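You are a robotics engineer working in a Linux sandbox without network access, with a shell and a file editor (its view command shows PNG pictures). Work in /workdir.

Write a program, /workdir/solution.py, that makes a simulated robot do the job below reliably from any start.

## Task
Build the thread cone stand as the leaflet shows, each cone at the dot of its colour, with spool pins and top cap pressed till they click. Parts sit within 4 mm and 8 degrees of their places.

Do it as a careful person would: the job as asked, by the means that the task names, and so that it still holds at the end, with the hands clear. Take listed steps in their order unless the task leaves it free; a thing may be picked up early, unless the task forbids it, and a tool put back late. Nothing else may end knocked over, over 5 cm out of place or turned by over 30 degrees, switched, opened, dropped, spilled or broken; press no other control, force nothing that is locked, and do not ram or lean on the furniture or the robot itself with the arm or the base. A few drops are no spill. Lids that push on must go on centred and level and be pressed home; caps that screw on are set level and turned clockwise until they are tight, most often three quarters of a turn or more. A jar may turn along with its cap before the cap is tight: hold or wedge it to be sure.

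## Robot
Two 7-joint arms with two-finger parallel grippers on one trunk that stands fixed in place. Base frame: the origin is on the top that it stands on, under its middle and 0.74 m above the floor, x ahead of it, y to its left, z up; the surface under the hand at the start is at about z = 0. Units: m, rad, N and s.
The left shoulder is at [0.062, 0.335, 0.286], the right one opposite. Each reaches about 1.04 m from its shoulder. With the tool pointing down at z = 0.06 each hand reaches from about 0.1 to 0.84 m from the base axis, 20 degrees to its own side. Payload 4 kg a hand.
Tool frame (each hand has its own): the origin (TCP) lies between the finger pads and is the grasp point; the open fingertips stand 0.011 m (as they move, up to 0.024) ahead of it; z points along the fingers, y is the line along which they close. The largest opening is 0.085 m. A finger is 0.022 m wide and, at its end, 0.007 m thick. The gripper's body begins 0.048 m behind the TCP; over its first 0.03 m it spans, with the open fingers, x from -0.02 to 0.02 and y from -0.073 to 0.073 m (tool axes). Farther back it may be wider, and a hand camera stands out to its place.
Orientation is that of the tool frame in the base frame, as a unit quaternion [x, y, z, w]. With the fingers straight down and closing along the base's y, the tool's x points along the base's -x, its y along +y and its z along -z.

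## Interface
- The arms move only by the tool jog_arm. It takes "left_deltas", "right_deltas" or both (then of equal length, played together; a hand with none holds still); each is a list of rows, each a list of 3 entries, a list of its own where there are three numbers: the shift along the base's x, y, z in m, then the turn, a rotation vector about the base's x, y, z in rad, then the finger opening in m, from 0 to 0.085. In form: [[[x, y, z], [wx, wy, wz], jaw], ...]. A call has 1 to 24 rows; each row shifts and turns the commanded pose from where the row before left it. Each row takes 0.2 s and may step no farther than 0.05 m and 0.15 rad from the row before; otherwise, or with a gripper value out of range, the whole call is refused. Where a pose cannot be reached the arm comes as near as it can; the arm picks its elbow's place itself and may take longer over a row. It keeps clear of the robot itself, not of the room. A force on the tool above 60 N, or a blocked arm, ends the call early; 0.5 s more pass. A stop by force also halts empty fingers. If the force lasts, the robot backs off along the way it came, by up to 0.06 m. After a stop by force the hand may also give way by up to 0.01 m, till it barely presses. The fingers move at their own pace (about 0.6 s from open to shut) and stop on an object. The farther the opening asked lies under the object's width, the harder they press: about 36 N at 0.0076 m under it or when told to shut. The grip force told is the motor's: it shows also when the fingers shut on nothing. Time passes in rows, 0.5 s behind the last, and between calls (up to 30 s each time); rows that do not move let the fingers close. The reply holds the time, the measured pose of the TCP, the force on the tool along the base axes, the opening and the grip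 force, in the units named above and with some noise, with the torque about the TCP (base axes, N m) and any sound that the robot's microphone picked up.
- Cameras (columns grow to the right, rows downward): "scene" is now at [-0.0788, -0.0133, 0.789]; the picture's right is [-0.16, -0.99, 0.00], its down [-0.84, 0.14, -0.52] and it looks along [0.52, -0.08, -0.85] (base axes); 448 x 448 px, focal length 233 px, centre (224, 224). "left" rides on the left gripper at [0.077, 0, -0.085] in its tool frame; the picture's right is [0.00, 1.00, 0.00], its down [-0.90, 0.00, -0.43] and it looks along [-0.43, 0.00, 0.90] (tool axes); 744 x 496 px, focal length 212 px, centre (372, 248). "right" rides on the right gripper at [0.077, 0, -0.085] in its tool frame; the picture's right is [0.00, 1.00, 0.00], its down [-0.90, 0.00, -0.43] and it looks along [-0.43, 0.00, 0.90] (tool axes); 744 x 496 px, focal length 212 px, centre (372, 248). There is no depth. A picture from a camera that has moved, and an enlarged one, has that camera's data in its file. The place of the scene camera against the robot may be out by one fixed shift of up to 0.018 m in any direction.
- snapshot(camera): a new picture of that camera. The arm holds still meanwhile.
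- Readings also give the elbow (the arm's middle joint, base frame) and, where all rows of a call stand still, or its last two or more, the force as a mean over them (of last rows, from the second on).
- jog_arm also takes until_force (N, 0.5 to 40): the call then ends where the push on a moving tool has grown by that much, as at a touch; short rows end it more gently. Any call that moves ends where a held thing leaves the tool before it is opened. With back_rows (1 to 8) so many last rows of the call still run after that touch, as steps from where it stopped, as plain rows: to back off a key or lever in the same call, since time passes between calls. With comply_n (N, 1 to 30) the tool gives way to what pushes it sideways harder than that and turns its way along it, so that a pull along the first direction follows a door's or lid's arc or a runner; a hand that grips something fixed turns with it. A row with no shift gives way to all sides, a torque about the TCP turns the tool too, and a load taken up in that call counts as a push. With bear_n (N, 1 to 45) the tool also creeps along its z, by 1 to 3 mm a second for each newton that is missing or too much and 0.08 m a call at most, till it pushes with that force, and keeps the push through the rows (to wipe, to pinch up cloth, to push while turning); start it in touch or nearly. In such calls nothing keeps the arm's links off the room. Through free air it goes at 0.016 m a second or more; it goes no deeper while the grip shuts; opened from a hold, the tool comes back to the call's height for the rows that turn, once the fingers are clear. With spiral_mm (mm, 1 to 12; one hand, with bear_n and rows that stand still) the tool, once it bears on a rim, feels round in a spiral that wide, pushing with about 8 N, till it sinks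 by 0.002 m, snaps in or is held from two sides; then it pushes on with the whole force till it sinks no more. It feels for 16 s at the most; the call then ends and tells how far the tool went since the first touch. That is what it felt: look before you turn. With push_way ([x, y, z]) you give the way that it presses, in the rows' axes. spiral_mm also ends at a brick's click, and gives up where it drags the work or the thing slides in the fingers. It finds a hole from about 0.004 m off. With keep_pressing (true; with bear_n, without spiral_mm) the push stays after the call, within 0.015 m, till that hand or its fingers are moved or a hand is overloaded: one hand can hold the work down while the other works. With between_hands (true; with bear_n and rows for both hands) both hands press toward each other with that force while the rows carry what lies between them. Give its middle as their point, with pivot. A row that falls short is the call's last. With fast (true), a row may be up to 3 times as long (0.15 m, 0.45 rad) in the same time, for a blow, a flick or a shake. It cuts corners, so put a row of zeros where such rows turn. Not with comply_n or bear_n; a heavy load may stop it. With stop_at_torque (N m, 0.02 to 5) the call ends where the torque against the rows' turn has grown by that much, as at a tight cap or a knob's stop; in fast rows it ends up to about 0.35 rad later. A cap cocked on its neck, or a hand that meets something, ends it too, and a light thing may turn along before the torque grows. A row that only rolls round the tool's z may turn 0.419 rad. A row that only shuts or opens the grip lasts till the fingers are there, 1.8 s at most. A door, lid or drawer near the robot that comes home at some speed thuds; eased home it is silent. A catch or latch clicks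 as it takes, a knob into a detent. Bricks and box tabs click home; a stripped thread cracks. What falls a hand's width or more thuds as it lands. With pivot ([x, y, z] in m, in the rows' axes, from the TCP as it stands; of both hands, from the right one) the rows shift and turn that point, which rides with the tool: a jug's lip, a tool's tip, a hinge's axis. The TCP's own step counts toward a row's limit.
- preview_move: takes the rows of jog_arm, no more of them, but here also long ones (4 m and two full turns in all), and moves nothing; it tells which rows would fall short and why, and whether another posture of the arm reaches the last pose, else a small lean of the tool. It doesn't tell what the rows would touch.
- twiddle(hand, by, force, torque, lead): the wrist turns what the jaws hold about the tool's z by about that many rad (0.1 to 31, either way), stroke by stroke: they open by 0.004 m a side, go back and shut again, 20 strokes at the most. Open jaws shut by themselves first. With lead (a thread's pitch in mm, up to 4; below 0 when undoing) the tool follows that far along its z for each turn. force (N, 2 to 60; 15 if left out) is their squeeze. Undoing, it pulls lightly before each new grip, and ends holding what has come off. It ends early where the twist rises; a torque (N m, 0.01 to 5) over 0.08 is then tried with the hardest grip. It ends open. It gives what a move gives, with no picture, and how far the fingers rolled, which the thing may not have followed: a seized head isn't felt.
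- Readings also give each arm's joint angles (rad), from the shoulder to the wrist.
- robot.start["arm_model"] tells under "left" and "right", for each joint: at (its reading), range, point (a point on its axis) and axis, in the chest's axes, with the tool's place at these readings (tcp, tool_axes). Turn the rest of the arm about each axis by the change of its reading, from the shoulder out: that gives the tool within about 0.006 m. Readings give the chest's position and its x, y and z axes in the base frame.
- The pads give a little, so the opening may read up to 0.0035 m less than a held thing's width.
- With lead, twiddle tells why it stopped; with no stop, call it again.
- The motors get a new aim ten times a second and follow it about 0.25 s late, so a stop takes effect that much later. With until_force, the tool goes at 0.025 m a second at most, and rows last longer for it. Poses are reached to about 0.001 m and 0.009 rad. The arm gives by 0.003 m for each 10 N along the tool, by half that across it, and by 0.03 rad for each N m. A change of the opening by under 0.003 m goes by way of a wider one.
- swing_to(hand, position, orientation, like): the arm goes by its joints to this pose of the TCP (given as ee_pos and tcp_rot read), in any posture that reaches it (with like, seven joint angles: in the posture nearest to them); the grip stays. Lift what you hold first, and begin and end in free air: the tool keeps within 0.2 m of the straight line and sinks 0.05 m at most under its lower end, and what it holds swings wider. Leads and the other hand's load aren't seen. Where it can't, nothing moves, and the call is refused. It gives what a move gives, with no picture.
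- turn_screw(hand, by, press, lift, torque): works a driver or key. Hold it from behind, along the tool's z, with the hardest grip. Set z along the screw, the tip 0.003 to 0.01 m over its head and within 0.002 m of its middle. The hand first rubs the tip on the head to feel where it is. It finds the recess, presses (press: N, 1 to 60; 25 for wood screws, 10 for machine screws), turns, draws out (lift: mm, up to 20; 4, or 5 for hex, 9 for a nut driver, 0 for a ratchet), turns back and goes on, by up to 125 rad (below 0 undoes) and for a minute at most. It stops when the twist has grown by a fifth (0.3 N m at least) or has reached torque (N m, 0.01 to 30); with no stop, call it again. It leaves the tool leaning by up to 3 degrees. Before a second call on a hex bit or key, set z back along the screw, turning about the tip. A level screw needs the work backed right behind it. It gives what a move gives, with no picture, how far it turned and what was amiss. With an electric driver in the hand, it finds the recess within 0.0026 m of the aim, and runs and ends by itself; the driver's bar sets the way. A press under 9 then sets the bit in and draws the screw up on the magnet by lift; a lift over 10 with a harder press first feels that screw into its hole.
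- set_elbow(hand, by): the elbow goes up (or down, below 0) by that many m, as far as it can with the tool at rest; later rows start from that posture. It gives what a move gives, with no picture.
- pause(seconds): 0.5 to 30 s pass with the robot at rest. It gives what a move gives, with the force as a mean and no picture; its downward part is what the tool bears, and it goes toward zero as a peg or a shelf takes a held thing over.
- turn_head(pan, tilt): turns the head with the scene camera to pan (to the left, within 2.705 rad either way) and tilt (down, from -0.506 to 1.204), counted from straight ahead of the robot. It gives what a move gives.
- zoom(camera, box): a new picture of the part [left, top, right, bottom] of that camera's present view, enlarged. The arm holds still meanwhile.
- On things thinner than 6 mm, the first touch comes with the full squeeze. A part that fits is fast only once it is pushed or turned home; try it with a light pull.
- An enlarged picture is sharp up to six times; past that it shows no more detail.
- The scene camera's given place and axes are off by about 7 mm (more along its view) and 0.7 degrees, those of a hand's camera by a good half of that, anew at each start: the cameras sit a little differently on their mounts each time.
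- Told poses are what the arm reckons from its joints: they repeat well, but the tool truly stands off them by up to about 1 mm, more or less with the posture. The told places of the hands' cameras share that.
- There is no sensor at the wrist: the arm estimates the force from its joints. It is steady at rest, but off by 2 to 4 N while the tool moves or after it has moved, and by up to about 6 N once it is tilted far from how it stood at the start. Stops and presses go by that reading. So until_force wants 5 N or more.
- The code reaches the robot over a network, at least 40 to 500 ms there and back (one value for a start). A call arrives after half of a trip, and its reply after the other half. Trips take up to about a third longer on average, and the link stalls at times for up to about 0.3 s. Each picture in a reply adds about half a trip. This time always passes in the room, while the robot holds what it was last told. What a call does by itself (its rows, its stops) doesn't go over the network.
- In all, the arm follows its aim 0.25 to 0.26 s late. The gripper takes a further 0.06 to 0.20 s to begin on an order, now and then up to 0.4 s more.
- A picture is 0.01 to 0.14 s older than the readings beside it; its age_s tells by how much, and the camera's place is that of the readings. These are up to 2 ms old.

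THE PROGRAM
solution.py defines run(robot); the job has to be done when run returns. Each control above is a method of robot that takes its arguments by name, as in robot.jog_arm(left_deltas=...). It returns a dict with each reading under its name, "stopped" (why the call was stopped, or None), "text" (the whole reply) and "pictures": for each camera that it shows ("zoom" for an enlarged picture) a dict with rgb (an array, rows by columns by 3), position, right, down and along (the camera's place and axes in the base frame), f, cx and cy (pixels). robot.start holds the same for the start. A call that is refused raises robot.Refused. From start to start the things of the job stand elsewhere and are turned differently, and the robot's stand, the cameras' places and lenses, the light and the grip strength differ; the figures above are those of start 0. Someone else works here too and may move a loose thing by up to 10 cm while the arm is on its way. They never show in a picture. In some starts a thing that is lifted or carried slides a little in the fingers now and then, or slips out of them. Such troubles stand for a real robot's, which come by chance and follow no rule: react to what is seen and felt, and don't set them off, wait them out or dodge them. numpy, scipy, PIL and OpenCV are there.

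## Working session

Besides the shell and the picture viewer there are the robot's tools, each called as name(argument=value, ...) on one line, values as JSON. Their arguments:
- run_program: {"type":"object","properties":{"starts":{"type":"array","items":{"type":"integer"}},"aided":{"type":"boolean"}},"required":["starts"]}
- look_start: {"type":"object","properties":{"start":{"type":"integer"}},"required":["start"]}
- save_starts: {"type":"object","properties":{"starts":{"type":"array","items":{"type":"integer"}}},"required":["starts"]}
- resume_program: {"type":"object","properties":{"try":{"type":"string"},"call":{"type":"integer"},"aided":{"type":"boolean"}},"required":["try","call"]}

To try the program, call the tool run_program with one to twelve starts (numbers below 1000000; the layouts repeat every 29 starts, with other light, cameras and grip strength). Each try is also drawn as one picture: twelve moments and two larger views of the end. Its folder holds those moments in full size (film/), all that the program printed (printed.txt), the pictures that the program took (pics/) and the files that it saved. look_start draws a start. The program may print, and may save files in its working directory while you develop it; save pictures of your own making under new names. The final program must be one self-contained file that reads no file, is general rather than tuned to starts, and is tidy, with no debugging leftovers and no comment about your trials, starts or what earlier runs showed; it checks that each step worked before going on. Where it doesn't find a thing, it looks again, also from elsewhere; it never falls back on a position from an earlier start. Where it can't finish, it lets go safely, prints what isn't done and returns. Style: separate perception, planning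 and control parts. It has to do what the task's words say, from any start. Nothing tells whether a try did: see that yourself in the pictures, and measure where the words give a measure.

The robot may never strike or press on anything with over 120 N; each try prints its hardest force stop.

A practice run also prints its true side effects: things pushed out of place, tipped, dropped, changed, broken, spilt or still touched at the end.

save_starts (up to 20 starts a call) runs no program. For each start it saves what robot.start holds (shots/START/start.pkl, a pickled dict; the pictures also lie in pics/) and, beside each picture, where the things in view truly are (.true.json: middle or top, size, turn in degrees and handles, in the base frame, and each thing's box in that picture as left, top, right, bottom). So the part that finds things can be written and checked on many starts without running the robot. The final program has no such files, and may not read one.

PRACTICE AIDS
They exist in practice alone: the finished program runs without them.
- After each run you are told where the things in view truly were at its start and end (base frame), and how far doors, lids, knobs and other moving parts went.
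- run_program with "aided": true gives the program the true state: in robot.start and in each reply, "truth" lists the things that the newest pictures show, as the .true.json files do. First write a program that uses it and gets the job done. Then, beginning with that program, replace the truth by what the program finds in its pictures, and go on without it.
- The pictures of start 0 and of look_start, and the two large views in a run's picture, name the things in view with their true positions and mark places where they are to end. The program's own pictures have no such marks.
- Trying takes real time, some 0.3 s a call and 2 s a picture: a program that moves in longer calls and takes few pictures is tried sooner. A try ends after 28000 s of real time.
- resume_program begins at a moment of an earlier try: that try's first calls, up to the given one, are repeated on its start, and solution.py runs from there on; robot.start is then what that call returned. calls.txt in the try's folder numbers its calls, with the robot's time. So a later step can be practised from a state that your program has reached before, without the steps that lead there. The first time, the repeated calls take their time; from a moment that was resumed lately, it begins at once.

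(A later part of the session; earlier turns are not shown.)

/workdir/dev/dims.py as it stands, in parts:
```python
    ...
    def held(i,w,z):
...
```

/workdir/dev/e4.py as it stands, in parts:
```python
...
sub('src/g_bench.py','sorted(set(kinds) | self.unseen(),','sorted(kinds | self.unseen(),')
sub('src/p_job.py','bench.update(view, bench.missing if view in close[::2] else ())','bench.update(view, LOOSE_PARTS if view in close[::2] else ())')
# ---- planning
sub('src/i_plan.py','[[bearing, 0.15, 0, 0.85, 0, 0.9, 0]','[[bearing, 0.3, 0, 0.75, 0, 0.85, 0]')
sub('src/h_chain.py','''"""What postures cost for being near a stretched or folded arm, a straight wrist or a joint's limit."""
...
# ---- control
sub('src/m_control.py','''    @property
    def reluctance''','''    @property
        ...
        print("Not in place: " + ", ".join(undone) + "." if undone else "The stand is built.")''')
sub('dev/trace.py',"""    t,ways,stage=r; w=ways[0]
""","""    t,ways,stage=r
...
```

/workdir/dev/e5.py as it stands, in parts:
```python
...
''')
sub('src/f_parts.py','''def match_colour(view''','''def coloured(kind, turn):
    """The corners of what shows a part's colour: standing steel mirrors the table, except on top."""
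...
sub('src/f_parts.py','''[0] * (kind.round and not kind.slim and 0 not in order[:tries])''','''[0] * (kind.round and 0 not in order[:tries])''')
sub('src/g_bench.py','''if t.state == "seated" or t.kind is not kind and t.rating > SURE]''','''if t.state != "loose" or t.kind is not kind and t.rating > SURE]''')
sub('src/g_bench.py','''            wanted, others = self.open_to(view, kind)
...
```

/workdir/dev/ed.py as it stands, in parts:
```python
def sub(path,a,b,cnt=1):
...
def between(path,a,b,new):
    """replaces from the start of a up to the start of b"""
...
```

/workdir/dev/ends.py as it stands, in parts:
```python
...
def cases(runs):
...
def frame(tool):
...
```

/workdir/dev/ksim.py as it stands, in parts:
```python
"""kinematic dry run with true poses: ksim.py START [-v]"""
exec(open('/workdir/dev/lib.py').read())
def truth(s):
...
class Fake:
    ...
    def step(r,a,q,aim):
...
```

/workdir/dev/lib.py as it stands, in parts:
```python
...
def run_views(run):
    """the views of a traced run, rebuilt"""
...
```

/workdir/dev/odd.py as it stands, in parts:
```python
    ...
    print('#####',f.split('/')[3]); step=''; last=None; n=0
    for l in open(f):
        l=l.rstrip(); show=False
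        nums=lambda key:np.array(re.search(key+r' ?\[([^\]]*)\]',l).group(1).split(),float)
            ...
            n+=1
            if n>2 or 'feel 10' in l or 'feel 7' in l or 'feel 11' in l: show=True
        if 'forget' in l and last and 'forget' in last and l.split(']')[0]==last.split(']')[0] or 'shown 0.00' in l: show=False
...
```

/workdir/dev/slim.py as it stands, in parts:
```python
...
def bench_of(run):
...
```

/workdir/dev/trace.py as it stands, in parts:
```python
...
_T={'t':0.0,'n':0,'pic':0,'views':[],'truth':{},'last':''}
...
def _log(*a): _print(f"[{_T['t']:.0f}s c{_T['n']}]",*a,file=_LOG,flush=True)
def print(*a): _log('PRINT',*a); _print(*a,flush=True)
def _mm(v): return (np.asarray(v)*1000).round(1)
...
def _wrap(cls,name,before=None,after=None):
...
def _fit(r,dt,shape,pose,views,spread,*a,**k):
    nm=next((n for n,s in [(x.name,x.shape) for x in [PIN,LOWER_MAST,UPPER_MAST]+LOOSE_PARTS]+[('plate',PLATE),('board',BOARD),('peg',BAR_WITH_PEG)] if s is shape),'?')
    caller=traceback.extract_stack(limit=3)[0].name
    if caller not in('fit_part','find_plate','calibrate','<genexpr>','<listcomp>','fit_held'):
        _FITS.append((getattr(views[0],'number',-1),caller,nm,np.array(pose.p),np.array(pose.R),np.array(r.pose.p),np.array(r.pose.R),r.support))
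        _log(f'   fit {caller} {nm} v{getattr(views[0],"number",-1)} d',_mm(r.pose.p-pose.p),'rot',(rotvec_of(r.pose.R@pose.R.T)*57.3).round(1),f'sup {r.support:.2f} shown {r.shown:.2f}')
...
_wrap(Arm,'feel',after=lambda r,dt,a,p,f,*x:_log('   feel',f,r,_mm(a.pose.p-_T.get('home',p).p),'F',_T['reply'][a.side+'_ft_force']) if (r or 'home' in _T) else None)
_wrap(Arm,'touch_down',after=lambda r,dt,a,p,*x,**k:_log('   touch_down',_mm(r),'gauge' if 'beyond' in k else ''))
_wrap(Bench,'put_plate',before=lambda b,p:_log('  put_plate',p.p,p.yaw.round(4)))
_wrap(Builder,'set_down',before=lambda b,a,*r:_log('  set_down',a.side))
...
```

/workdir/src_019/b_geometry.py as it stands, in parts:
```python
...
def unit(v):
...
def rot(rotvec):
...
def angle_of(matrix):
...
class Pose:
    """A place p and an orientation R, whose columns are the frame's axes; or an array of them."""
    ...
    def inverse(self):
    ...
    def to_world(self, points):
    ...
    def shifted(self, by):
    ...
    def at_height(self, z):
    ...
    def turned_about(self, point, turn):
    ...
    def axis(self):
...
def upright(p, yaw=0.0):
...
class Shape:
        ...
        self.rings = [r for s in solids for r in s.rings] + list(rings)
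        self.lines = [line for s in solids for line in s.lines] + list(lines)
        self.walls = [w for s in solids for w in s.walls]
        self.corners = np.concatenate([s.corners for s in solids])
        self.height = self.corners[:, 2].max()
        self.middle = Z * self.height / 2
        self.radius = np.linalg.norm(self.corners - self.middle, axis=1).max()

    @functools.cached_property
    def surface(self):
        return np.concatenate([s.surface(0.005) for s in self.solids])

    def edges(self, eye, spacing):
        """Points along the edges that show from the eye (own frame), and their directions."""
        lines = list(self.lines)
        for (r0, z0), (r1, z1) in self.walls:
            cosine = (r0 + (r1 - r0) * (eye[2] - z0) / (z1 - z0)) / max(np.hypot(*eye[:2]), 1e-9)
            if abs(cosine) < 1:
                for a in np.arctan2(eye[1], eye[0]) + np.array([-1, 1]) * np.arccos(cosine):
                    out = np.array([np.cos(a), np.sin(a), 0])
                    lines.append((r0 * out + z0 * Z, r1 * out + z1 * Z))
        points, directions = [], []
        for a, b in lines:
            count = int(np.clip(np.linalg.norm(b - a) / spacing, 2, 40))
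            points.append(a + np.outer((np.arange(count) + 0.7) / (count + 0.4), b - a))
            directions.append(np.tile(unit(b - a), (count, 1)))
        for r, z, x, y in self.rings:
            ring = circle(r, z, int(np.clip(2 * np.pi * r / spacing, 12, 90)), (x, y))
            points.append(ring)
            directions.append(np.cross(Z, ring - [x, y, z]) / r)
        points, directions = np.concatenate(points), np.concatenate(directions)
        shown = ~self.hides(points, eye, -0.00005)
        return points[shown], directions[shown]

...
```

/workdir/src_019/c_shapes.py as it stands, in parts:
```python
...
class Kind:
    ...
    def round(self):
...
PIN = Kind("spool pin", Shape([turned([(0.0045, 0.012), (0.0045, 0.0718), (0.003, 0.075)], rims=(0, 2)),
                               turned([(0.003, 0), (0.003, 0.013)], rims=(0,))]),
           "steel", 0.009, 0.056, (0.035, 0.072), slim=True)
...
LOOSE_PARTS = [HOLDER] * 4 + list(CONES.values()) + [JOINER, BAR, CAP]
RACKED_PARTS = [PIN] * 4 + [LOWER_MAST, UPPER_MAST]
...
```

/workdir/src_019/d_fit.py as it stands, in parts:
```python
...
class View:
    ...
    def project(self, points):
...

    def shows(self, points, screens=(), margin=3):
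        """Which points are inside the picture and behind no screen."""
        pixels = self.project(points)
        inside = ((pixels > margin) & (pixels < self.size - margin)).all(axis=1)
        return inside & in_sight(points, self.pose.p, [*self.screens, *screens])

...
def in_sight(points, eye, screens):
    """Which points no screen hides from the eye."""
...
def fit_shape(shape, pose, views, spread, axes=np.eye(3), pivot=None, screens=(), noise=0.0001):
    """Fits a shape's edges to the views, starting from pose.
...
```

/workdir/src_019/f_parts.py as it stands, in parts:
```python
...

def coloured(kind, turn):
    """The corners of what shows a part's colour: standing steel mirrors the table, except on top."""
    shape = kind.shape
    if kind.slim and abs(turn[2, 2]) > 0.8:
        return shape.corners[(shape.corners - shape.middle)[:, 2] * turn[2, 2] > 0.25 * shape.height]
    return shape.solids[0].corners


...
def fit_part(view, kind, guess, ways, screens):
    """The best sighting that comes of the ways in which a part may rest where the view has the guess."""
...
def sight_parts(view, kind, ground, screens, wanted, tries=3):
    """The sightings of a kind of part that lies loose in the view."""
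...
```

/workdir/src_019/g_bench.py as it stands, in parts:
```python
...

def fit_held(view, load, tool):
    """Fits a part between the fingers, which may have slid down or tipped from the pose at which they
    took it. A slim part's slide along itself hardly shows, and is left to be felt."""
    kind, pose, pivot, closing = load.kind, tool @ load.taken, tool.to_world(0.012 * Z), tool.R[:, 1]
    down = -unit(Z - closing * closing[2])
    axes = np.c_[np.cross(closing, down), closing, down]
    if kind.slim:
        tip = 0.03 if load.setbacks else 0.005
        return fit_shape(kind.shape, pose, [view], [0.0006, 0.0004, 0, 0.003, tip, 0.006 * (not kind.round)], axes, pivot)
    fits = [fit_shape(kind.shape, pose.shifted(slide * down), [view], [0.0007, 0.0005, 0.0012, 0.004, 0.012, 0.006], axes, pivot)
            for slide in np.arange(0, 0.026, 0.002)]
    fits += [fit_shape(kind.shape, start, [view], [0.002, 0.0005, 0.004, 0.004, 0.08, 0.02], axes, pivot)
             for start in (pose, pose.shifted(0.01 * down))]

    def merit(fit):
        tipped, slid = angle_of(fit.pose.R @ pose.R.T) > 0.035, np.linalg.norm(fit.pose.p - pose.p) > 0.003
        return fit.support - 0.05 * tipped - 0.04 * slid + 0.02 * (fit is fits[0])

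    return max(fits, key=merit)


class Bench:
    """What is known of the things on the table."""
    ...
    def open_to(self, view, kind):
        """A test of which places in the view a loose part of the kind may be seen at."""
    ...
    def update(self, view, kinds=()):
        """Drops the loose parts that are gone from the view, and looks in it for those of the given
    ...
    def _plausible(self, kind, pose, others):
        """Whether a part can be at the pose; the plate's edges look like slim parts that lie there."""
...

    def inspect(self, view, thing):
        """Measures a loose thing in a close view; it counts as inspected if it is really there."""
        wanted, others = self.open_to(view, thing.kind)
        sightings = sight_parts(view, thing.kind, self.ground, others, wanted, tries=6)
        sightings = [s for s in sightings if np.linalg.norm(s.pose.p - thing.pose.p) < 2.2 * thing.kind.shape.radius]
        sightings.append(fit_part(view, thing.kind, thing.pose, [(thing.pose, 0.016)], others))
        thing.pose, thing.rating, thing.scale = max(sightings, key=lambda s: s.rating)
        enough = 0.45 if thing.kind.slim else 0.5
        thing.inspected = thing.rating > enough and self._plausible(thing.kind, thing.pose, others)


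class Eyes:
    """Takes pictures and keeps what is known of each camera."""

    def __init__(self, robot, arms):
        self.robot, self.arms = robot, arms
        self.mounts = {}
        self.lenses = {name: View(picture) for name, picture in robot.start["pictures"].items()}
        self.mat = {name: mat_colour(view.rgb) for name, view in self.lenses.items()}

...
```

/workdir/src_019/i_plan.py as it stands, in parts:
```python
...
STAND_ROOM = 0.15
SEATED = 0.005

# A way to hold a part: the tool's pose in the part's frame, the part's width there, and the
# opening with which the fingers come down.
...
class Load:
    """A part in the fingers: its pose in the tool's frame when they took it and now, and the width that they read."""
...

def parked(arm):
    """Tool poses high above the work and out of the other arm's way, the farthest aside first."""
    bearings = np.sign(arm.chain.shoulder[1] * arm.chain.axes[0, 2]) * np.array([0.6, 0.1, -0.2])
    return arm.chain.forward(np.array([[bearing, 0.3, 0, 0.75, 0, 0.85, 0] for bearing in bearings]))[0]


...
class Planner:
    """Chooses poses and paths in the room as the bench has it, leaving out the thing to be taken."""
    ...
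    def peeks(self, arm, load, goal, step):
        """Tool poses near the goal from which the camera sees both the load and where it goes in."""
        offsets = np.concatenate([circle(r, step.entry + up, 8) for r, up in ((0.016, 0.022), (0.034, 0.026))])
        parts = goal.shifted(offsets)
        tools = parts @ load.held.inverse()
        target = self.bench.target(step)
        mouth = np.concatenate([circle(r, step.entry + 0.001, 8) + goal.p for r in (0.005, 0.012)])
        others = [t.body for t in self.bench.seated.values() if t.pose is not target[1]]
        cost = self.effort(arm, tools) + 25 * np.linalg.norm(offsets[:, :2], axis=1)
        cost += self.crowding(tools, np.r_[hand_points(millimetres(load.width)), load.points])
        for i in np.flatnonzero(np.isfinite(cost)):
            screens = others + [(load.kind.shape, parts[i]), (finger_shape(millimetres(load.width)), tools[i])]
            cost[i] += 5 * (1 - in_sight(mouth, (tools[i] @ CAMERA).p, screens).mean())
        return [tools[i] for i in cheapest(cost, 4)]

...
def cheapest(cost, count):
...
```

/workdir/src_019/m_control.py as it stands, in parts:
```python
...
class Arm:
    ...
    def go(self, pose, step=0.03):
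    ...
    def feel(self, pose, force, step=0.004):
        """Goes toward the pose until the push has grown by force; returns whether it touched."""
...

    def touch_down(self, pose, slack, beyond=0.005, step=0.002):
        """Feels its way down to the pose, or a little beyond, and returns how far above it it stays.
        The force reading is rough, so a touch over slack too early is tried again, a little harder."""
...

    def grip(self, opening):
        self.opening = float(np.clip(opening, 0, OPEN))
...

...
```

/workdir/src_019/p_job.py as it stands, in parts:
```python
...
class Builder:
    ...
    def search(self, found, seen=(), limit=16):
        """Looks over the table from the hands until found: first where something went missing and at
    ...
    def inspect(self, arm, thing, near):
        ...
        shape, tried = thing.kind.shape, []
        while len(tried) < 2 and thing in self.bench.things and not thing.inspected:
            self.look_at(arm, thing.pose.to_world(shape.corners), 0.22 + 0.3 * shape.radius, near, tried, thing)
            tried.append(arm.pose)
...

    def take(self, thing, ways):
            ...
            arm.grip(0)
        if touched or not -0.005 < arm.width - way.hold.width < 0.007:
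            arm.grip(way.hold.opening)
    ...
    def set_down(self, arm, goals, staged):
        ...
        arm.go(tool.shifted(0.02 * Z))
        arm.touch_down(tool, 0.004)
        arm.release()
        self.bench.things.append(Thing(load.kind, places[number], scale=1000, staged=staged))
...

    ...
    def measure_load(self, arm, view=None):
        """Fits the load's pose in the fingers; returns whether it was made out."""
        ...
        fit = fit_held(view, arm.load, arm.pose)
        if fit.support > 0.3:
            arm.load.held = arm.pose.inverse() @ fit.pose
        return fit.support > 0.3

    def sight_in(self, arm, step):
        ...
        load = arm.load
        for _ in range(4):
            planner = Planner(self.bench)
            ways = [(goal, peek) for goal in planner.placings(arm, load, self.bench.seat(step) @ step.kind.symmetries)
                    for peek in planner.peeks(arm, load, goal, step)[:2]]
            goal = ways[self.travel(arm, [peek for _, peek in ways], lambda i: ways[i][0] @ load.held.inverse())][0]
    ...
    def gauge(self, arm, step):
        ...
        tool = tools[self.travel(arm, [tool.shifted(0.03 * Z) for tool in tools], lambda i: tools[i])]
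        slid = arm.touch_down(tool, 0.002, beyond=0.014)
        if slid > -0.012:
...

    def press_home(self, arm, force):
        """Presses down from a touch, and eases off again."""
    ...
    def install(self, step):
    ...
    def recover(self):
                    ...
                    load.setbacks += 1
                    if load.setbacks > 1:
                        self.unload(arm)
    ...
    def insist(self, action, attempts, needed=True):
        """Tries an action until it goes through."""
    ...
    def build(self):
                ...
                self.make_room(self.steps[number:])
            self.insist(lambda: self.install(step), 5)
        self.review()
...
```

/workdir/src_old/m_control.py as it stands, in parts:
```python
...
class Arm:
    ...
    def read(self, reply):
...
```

View /workdir/m1.png

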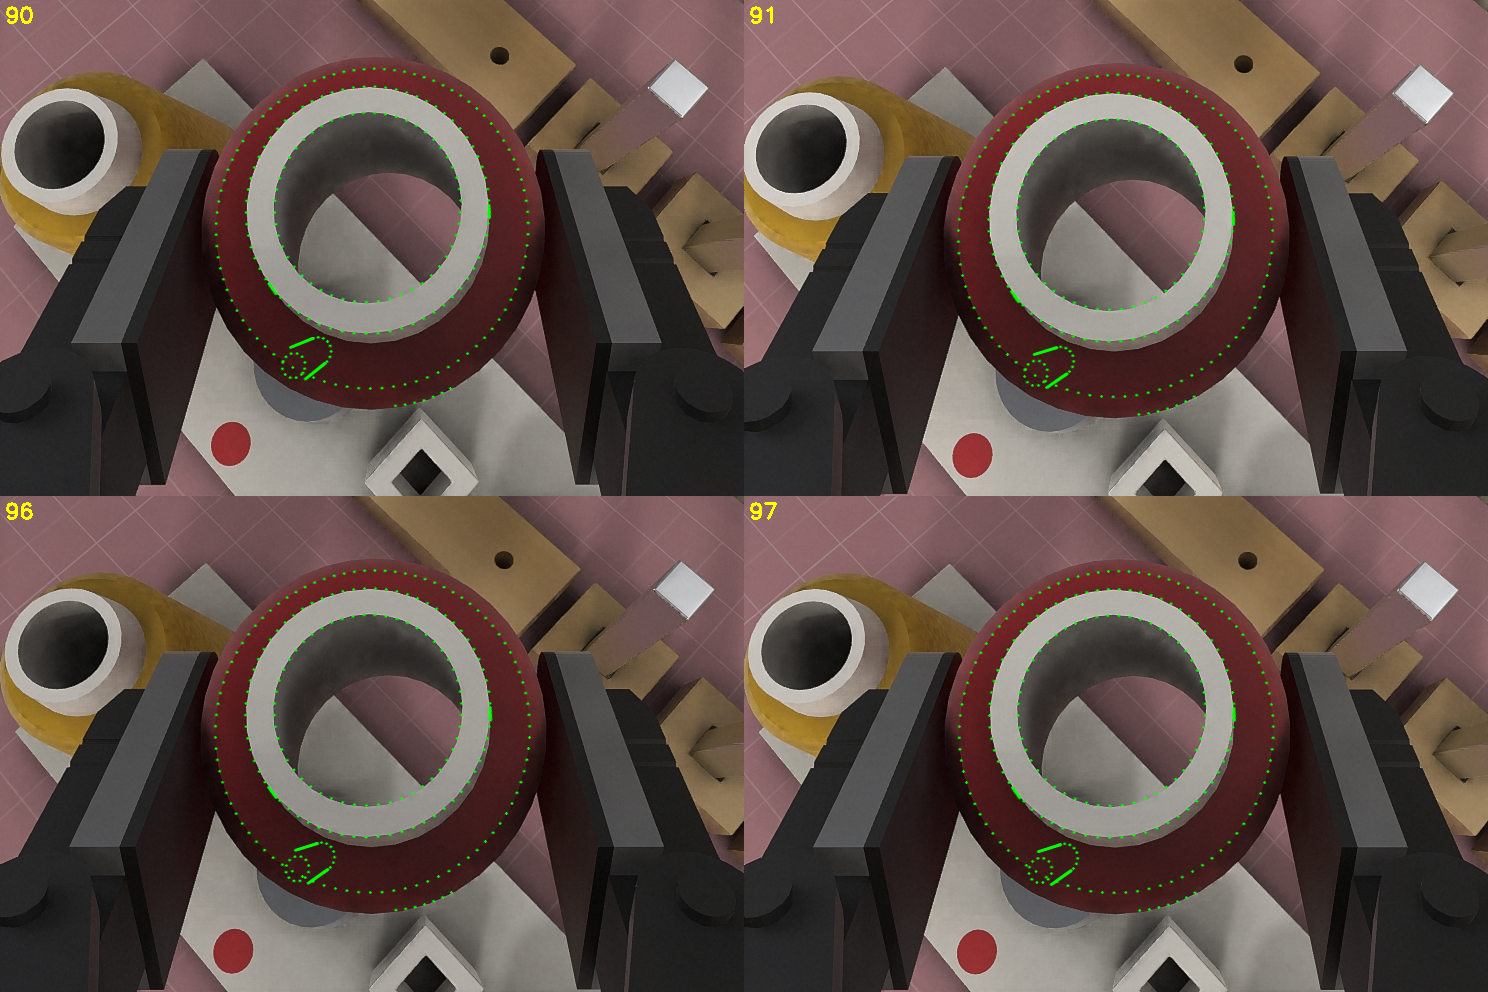

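View /workdir/m2.png

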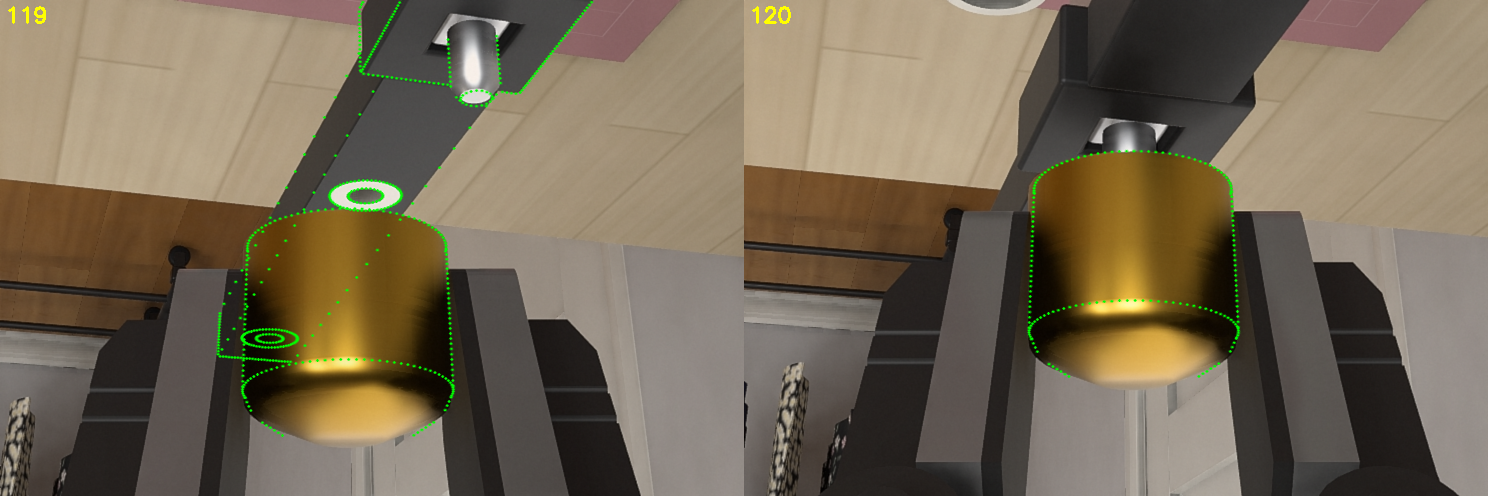

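```bash
cd /workdir && cat > /tmp/e8.py <<'EOF'
import sys; sys.path.insert(0,'/workdir/dev')
from ed import *
between('src/p_job.py','        slid = arm.touch_down(tool, 0.002','    def press_home(','''        arm.feel(tool.shifted(-0.014 * Z), 6, GENTLE_STEP)
        load.taken = load.held = arm.pose.inverse() @ (arm.pose @ load.held).at_height(beside.p[2])
        arm.go(arm.aim.shifted(0.025 * Z))

    def slide_in(self, arm, step, goal):
        """Lowers the load onto its seat, trying round the mouth if it stands on the rim; returns whether
        it went in."""
        load = arm.load
        for offset in around_mouth(arm.aim):
            tool = goal.shifted(offset) @ load.held.inverse()
            above, below = tool.shifted((step.entry + 0.02) * Z), tool.shifted(-0.005 * Z)
            arm.go(above)
            arm.feel(below, 6, GENTLE_STEP if step.entry < 0.03 else 0.004)
            height = arm.pose.p[2] - tool.p[2]
            if height > (SEATED if step.clicks else 0.0025) and abs(height - step.entry) > 0.0015:
                arm.feel(below, 10, GENTLE_STEP)
            if arm.pose.p[2] - tool.p[2] > SEATED and not load.kind.slim:
                self.measure_load(arm)
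            if (arm.pose @ load.held).p[2] < goal.p[2] + SEATED or step.clicks and arm.clicked:
                return True
            arm.go(arm.aim.at_height(above.p[2]))
        return False

''')
sub('src/p_job.py','''        arm.touch_down(tool, 0.004)
''','''        for force in (5, 9):
            if arm.pose.p[2] > tool.p[2] + 0.004:
                arm.feel(tool.shifted(-0.005 * Z), force, GENTLE_STEP)
''')
between('src/m_control.py','    def touch_down(','    def grip(','')
sub('src/i_plan.py','''SEATED = 0.005
''','''SEATED = 0.005
GENTLE_STEP = 0.001
''')
sub('src/i_plan.py','''def parked(arm):''','''def around_mouth(tool):
    """Level offsets at which to try a mouth: first across the closing line, which the camera measures worst."""
    across = unit(np.cross(tool.R[:, 1], Z))
    pattern = [(0, 0), (2, 0), (-2, 0), (4, 0), (-4, 0), (1, 1.7), (-1, -1.7), (-1, 1.7), (1, -1.7)]
    return 0.0009 * np.array(pattern) @ [across, np.cross(Z, across)]


def parked(arm):''')
sub('src/i_plan.py','for r, up in ((0.016, 0.022), (0.034, 0.026))])','for r, up in ((0.016, 0.022), (0.034, 0.026), (0.06, 0.03))])')
sub('src/i_plan.py','''.mean())
        return [tools[i] for i in cheapest(cost, 4)]''','''.mean())
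        return [tools[i] for i in cheapest(cost, 5)]''')
sub('src/p_job.py','''        for _ in range(4):
            planner = Planner(self.bench)
            ways = [(goal, peek)''','''        for attempt in range(4):
            planner = Planner(self.bench)
            ways = [(goal, peek)''')
sub('src/p_job.py','planner.peeks(arm, load, goal, step)[:2]]','planner.peeks(arm, load, goal, step)[attempt:attempt + 2]]')
sub('src/p_job.py','''        if fit.support > 0.3:
            arm.load.held = arm.pose.inverse() @ fit.pose
        return fit.support > 0.3
''','''        made_out = fit.support > 0.3 or arm.load.kind.slim
        if made_out:
            arm.load.held = arm.pose.inverse() @ fit.pose
        return made_out
''')
sub('src/p_job.py','if load.setbacks > 1:','if load.setbacks > 1 + load.kind.slim:')
sub('src/p_job.py','self.insist(lambda: self.install(step), 5)','self.insist(lambda: self.install(step), 7)')
sub('src/p_job.py','''        if touched or not -0.005 < arm.width - way.hold.width < 0.007:''','''        if touched or not (-0.002 if kind.slim else -0.005) < arm.width - way.hold.width < 0.007:''')
between('src/g_bench.py','def fit_held(','    fits = [fit_shape(kind.shape, pose.shifted(slide','''def fit_slim(view, load, pose, axes, pivot):
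    """Fits a slim part between the fingers by its ends. Its slide along itself hardly shows and is left
    to be felt; a wide tip is looked for only once it has failed to go in."""
    kind, tips = load.kind, np.linspace(-0.18, 0.18, 19) if load.setbacks else [0.0]
    fits = [fit_shape(kind.shape.ends, pose.turned_about(pivot, rot(tip * axes[:, 1])), [view],
                      [0.0017, 0.0004, 0.0002, 0, 0.012, 0], axes, pivot) for tip in tips]
    best = max(fits, key=lambda fit: fit.support - 0.5 * angle_of(fit.pose.R @ pose.R.T))
    return fit_shape(kind.shape, best.pose, [view], [0, 0.0003, 0, 0.003, 0, 0.006 * (not kind.round)], axes, pivot)


def fit_held(view, load, tool):
    """Fits a part between the fingers, which may have slid down or tipped from the pose at which they
    took it."""
    kind, pose, pivot, closing = load.kind, tool @ load.taken, tool.to_world(0.012 * Z), tool.R[:, 1]
    down = -unit(Z - closing * closing[2])
    axes = np.c_[np.cross(closing, down), closing, down]
    if kind.slim:
        return fit_slim(view, load, pose, axes, pivot)
''')
sub('src/b_geometry.py','''    def edges(self, eye, spacing):''','''    @functools.cached_property
    def ends(self):
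        """The shape with only those of its edges that run across its axis."""
        shape = copy.copy(self)
        shape.walls, shape.lines = [], [(a, b) for a, b in self.lines if a[2] == b[2]]
        return shape

    def edges(self, eye, spacing):''')
sub('dev/trace.py',"_wrap(Arm,'touch_down',after=lambda r,dt,a,p,*x,**k:_log('   touch_down',_mm(r),'gauge' if 'beyond' in k else ''))\n","_wrap(Builder,'gauge',before=lambda b,a,s:_T.update(was=a.load.held),after=lambda r,dt,b,a,s:_log('   touch_down',_mm(-((a.load.held.p-_T['was'].p)@a.pose.R.T)[2]),'gauge'))\n")
sub('dev/trace.py',"'<listcomp>','fit_held')","'<listcomp>','fit_held','fit_slim','_back_in_rack')")
sub('dev/odd.py',"if n>2 or 'feel 10' in l or","if n>2 or 'feel 10' in l or 'feel 6 True' in l and nums('True')[2]>5.9 and not gauge_next(l) or")
sub('dev/odd.py',"    for l in open(f):\n","    ALL=open(f).read().split('\\n'); gauge_next=lambda l:any('gauge' in x for x in ALL[ALL.index(l)+1:ALL.index(l)+2])\n    for l in open(f):\n")
EOF
python3 /tmp/e8.py && cd dev && cat > ends4.py <<'EOF'
from ends import *
for run,n,v,kind,pose,tool in cases(sys.argv[1:]):
    axes,pivot=frame(tool); ends=lambda P:(P.to_world([0*Z,kind.shape.height*Z])-pose.to_world([0*Z,kind.shape.height*Z]))@axes[:,0]*1000
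    o=''; big=False
    for sb in (0,1):
        f=fit_held(v,Load(kind,tool.inverse()@pose,None,0,sb),tool); e=ends(f.pose); big|=abs(e[0])>1.3 or f.support<0.33
        o+=f' | {e[0]:.1f} {e[1]:.1f} s{f.support*100:.0f}'
    if big: print(run[2:],n,kind.name[:3],o)
EOF
cat > flip.py <<'EOF'
from slim import *
def check(run,n,b,c):
    v=get(n); wanted,others=b.open_to(v,PIN); S=[s for s in sight_parts(v,PIN,b.ground,others,wanted,6) if np.linalg.norm(s.pose.to_world(PIN.shape.middle)-c)<0.03]
    if not S: return print(run,n,'none')
    s=max(S,key=lambda s:s.rating); o=''
    for flip in (0,1):
        for d in (-0.012,0,0.012):
            P=s.pose.shifted(d*s.pose.axis); m=P.to_world(PIN.shape.middle); P=P.turned_about(m,rot(Z*np.pi*flip)); r=fit_part(v,PIN,P,[(P,0.004)],others)
            f=fit_shape(PIN.shape,r.pose,[v],[.0003,.0003,0,0,0,0.003]); o+=f' {flip}/{d*1000:.0f}: {r.rating:.2f} s{f.support:.2f} e{np.linalg.norm(r.pose.to_world(PIN.shape.middle)-c)*1000:.0f};'
    print(run,n,f'{s.rating:.2f} yaw {np.degrees(np.arctan2(*s.pose.axis[1::-1])):.0f}',o)
for run,ns in (('018_start6',(81,83)),('018_start15',(61,63,65,67,73,75))):
    get,metas,fits=run_views(run); b=bench_of(run); log=open(f'/workdir/runs/{run}/log.txt').read()
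    c=[np.array(m[1].split(),float) for m in re.findall(r'saw (.*?) \[(.*?)\] (\S+) (\S+) (\d+)',log) if m[0]=='spool pin' and float(m[2])>80][-1]
    for n in ns: check(run,n,b,c)
run='019_start4'; get,metas,fits=run_views(run); log=open(f'/workdir/runs/{run}/log.txt').read()
m=re.search(r'board \[(.*?)\] (\S+)',log); board=upright(np.array(m[1].split(),float),float(m[2]))
m=re.findall(r'plate \[(.*?)\] (\S+)',log)[-1]; plate=upright(np.array(m[0].split(),float),float(m[1]))
for n in (45,47): check(run,n,Bench(board,plate),np.array([0.357,-0.199,0.011]))
EOF
export OMP_NUM_THREADS=1; (timeout 500 python3 ends4.py 019_start1 019_start2 019_start4 019_start12 019_start15 019_start16 017_start12 017_start17 > /tmp/s1.txt 2>&1 & timeout 500 python3 flip.py > /tmp/s2.txt 2>&1; wait); cat /tmp/s1.txt /tmp/s2.txt | sed 's/  */ /g'; python3 fits.py 019_start4 45 47
```

```text
9_start1 96 low | -3.4 -2.5 s63 | -3.4 -2.5 s63
9_start1 99 low | -1.4 -1.1 s41 | -14.8 -0.8 s70
9_start1 108 low | 1.9 0.6 s62 | 5.8 0.5 s64
9_start1 113 low | -2.6 -2.0 s68 | -2.6 -1.9 s68
9_start1 115 low | -2.7 -0.8 s41 | -15.0 -1.3 s72
9_start1 116 low | -1.2 -0.2 s39 | 8.0 -0.7 s31
9_start1 117 low | 1.3 0.1 s32 | 1.3 0.1 s32
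9_start2 97 low | -0.8 -0.1 s78 | 2.9 -0.3 s66
9_start4 36 spo | 0.9 0.8 s50 | -2.0 0.8 s74
9_start4 38 spo | -1.3 -1.4 s31 | -10.8 -1.9 s42
9_start4 39 spo | -1.5 -1.5 s32 | -3.7 4.3 s24
9_start4 40 spo | -1.6 -1.5 s32 | -11.4 0.6 s41
9_start4 41 spo | -1.2 -1.4 s31 | -10.8 -1.9 s43
9_start4 42 spo | -2.9 -2.4 s36 | -2.9 -2.4 s36
9_start4 48 spo | 1.4 1.2 s61 | 1.6 2.5 s61
9_start4 50 spo | -1.6 -2.3 s53 | -0.5 0.6 s53
9_start12 121 low | -2.5 -2.3 s75 | -2.5 -2.3 s75
9_start12 131 upp | -1.7 -0.9 s76 | -1.6 -0.9 s76
9_start16 98 upp | -1.9 -2.1 s71 | -1.8 -2.1 s71
7_start12 38 spo | -4.5 -3.8 s24 | -3.6 0.0 s26
7_start12 39 spo | 0.0 -0.9 s23 | -3.9 -0.5 s28
7_start12 40 spo | 0.2 -0.8 s23 | -4.3 -0.9 s23
7_start12 41 spo | -0.2 -0.7 s22 | -4.3 -0.7 s24
7_start17 38 spo | -0.4 -0.3 s80 | -4.7 -0.3 s92
7_start17 127 low | 1.2 1.4 s49 | 17.7 1.0 s39
7_start17 139 upp | 1.2 1.2 s59 | 4.6 0.7 s54
018_start6 81 0.53 yaw 96 0/-12: 0.42 s0.41 e12; 0/0: 0.53 s0.51 e1; 0/12: 0.45 s0.44 e9; 1/-12: 0.35 s0.33 e14; 1/0: 0.48 s0.49 e1; 1/12: 0.49 s0.45 e9;
018_start6 83 0.60 yaw 96 0/-12: 0.47 s0.41 e12; 0/0: 0.60 s0.53 e1; 0/12: 0.44 s0.45 e12; 1/-12: 0.32 s0.35 e10; 1/0: 0.51 s0.50 e1; 1/12: 0.56 s0.46 e12;
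018_start15 61 0.51 yaw 18 0/-12: 0.34 s0.33 e11; 0/0: 0.51 s0.50 e1; 0/12: 0.25 s0.38 e13; 1/-12: 0.33 s0.35 e14; 1/0: 0.38 s0.48 e3; 1/12: 0.45 s0.38 e12;
018_start15 63 0.54 yaw 18 0/-12: 0.43 s0.35 e12; 0/0: 0.54 s0.54 e1; 0/12: 0.37 s0.45 e12; 1/-12: 0.32 s0.35 e14; 1/0: 0.49 s0.45 e1; 1/12: 0.46 s0.51 e12;
018_start15 65 0.50 yaw 19 0/-12: 0.37 s0.38 e11; 0/0: 0.46 s0.57 e3; 0/12: 0.39 s0.44 e14; 1/-12: 0.29 s0.36 e11; 1/0: 0.46 s0.55 e3; 1/12: 0.44 s0.45 e13;
018_start15 67 0.42 yaw -161 0/-12: 0.37 s0.61 e17; 0/0: 0.43 s0.63 e10; 0/12: 0.32 s0.47 e15; 1/-12: 0.34 s0.56 e16; 1/0: 0.33 s0.51 e11; 1/12: 0.31 s0.40 e16;
018_start15 73 0.62 yaw 18 0/-12: 0.50 s0.52 e12; 0/0: 0.62 s0.72 e2; 0/12: 0.46 s0.55 e12; 1/-12: 0.42 s0.44 e13; 1/0: 0.57 s0.63 e2; 1/12: 0.56 s0.62 e11;
018_start15 75 0.46 yaw -162 0/-12: 0.37 s0.38 e21; 0/0: 0.46 s0.42 e11; 0/12: 0.35 s0.45 e4; 1/-12: 0.26 s0.39 e24; 1/0: 0.34 s0.46 e13; 1/12: 0.49 s0.47 e1;
019_start4 45 0.51 yaw 164 0/-12: 0.50 s0.71 e13; 0/0: 0.51 s0.55 e1; 0/12: 0.43 s0.41 e15; 1/-12: 0.33 s0.46 e13; 1/0: 0.48 s0.63 e1; 1/12: 0.43 s0.40 e12;
019_start4 47 0.62 yaw -16 0/-12: 0.55 s0.50 e11; 0/0: 0.62 s0.66 e1; 0/12: 0.44 s0.50 e13; 1/-12: 0.43 s0.43 e11; 1/0: 0.58 s0.54 e1; 1/12: 0.56 s0.58 e13;
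```

View /workdir/m1.png

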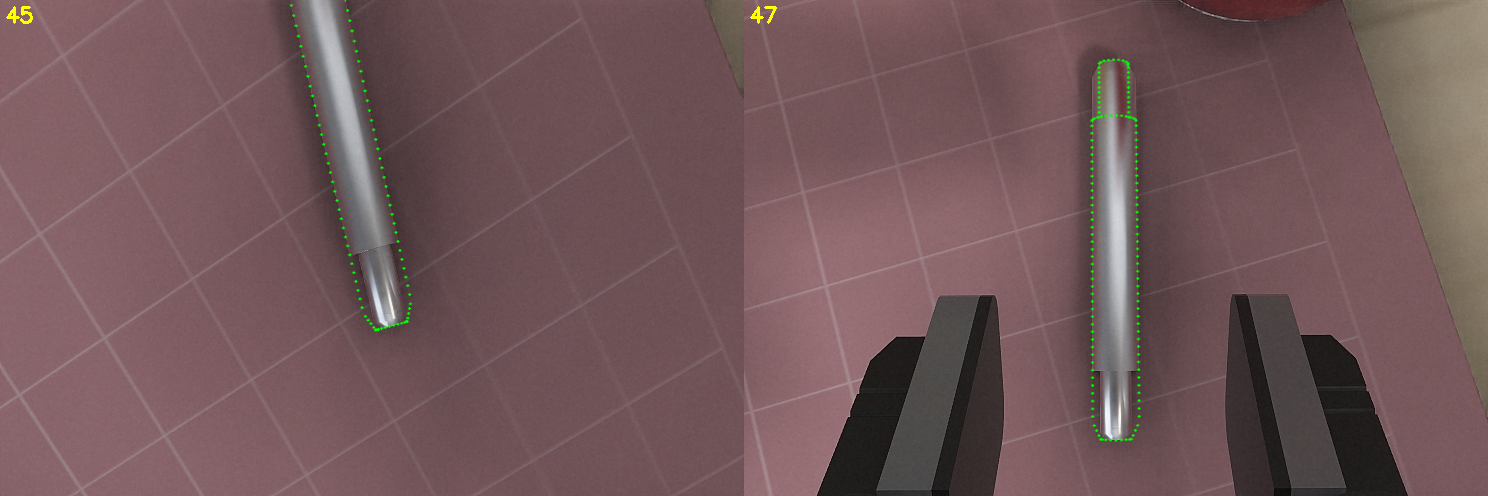

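```bash
cd /workdir && cat > /tmp/e9.py <<'EOF'
import sys; sys.path.insert(0,'/workdir/dev')
from ed import *
between('src/g_bench.py','    def inspect(self','class Eyes','''    def inspect(self, view, thing):
        """Measures a loose thing in a close view; it counts as inspected if it is really there."""
        kind = thing.kind
        wanted, others = self.open_to(view, kind)
        sightings = sight_parts(view, kind, self.ground, others, wanted, tries=6)
        sightings = [s for s in sightings if np.linalg.norm(s.pose.p - thing.pose.p) < 2.2 * kind.shape.radius]
        sightings.append(fit_part(view, kind, thing.pose, [(thing.pose, 0.016)], others))
        best = max(sightings, key=lambda s: s.rating)
        if kind.slim and best.pose.tilt > 0.8:
            sightings += [fit_part(view, kind, pose, [(pose, 0.004)], others) for pose in end_for_end(kind, best.pose)]
        thing.pose, thing.rating, thing.scale = max(sightings, key=lambda s: s.rating)
        whole = view.frames(thing.pose.to_world(kind.shape.corners)).all()
        thing.inspected = whole and thing.rating > (0.45 if kind.slim else 0.5) and self._plausible(kind, thing.pose, others)


''')
sub('src/f_parts.py','''def coloured(kind, turn):''','''def end_for_end(kind, pose):
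    """The poses for which a lying slim part may be mistaken: turned round, or moved along by its thin end."""
    both = pose, pose.turned_about(pose.to_world(kind.shape.middle), rot(np.pi * Z))
    return [way.shifted(shift * way.axis) for way in both for shift in (-0.012, 0, 0.012)]


def coloured(kind, turn):''')
between('src/d_fit.py','    def shows(self','    @functools.cached_property\n    def blind','''    def frames(self, points, margin=0):
        """Which points are inside the picture."""
        pixels = self.project(points)
        return ((pixels > margin) & (pixels < self.size - margin)).all(axis=1)

    def shows(self, points, screens=(), margin=3):
        """Which points are inside the picture and behind no screen."""
        return self.frames(points, margin) & in_sight(points, self.pose.p, [*self.screens, *screens])

''')
sub('src/p_job.py','while len(tried) < 2 and thing in','while len(tried) < 3 and thing in')
EOF
python3 /tmp/e9.py && cd dev && cat > whole.py <<'EOF'
from lib import *
K={x.name:x for x in LOOSE_PARTS+RACKED_PARTS}; n=bad=0
for run in sys.argv[1:]:
    get,metas,fits=run_views(run)
    for f in fits:
        if f[1]=='inspect':
            v=get(f[0]); n+=1; s=v.frames(Pose(f[3],f[4]).to_world(K[f[2]].shape.corners)).mean()
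            if s<1: print(run,f[0],f[2],round(s,2))
print(n)
EOF
python3 whole.py 019_start1 019_start2 019_start12 019_start15 019_start16 017_start0 017_start3 017_start11 017_start13 017_start17; ./kall.sh 5 17; cd ..; WATCH=4500 ./dev/build.sh dev/trace.py
```

```text
019_start1 102 lower mast 0.5
019_start1 120 lower mast 0.5
136
5 t 694 calls 325 elb 7 wall 0.161 arms 0.110 cpu 59 pinR0 pinR0 pinR0 pinR0 holR0 holL24 holL0 holR12 conR0 conL0 conL0 conR12 masR0 joiR0 masR0 barL0 capR0 []
17 t 627 calls 300 elb 4 wall 0.166 arms 0.205 cpu 59 pinR0 pinR12 pinR24 pinR35 holR12 holR0 holR12 holR24 conR0 conR55 conR12 conR45 masR24 joiL0 masR24 barR12 capR12 []
```

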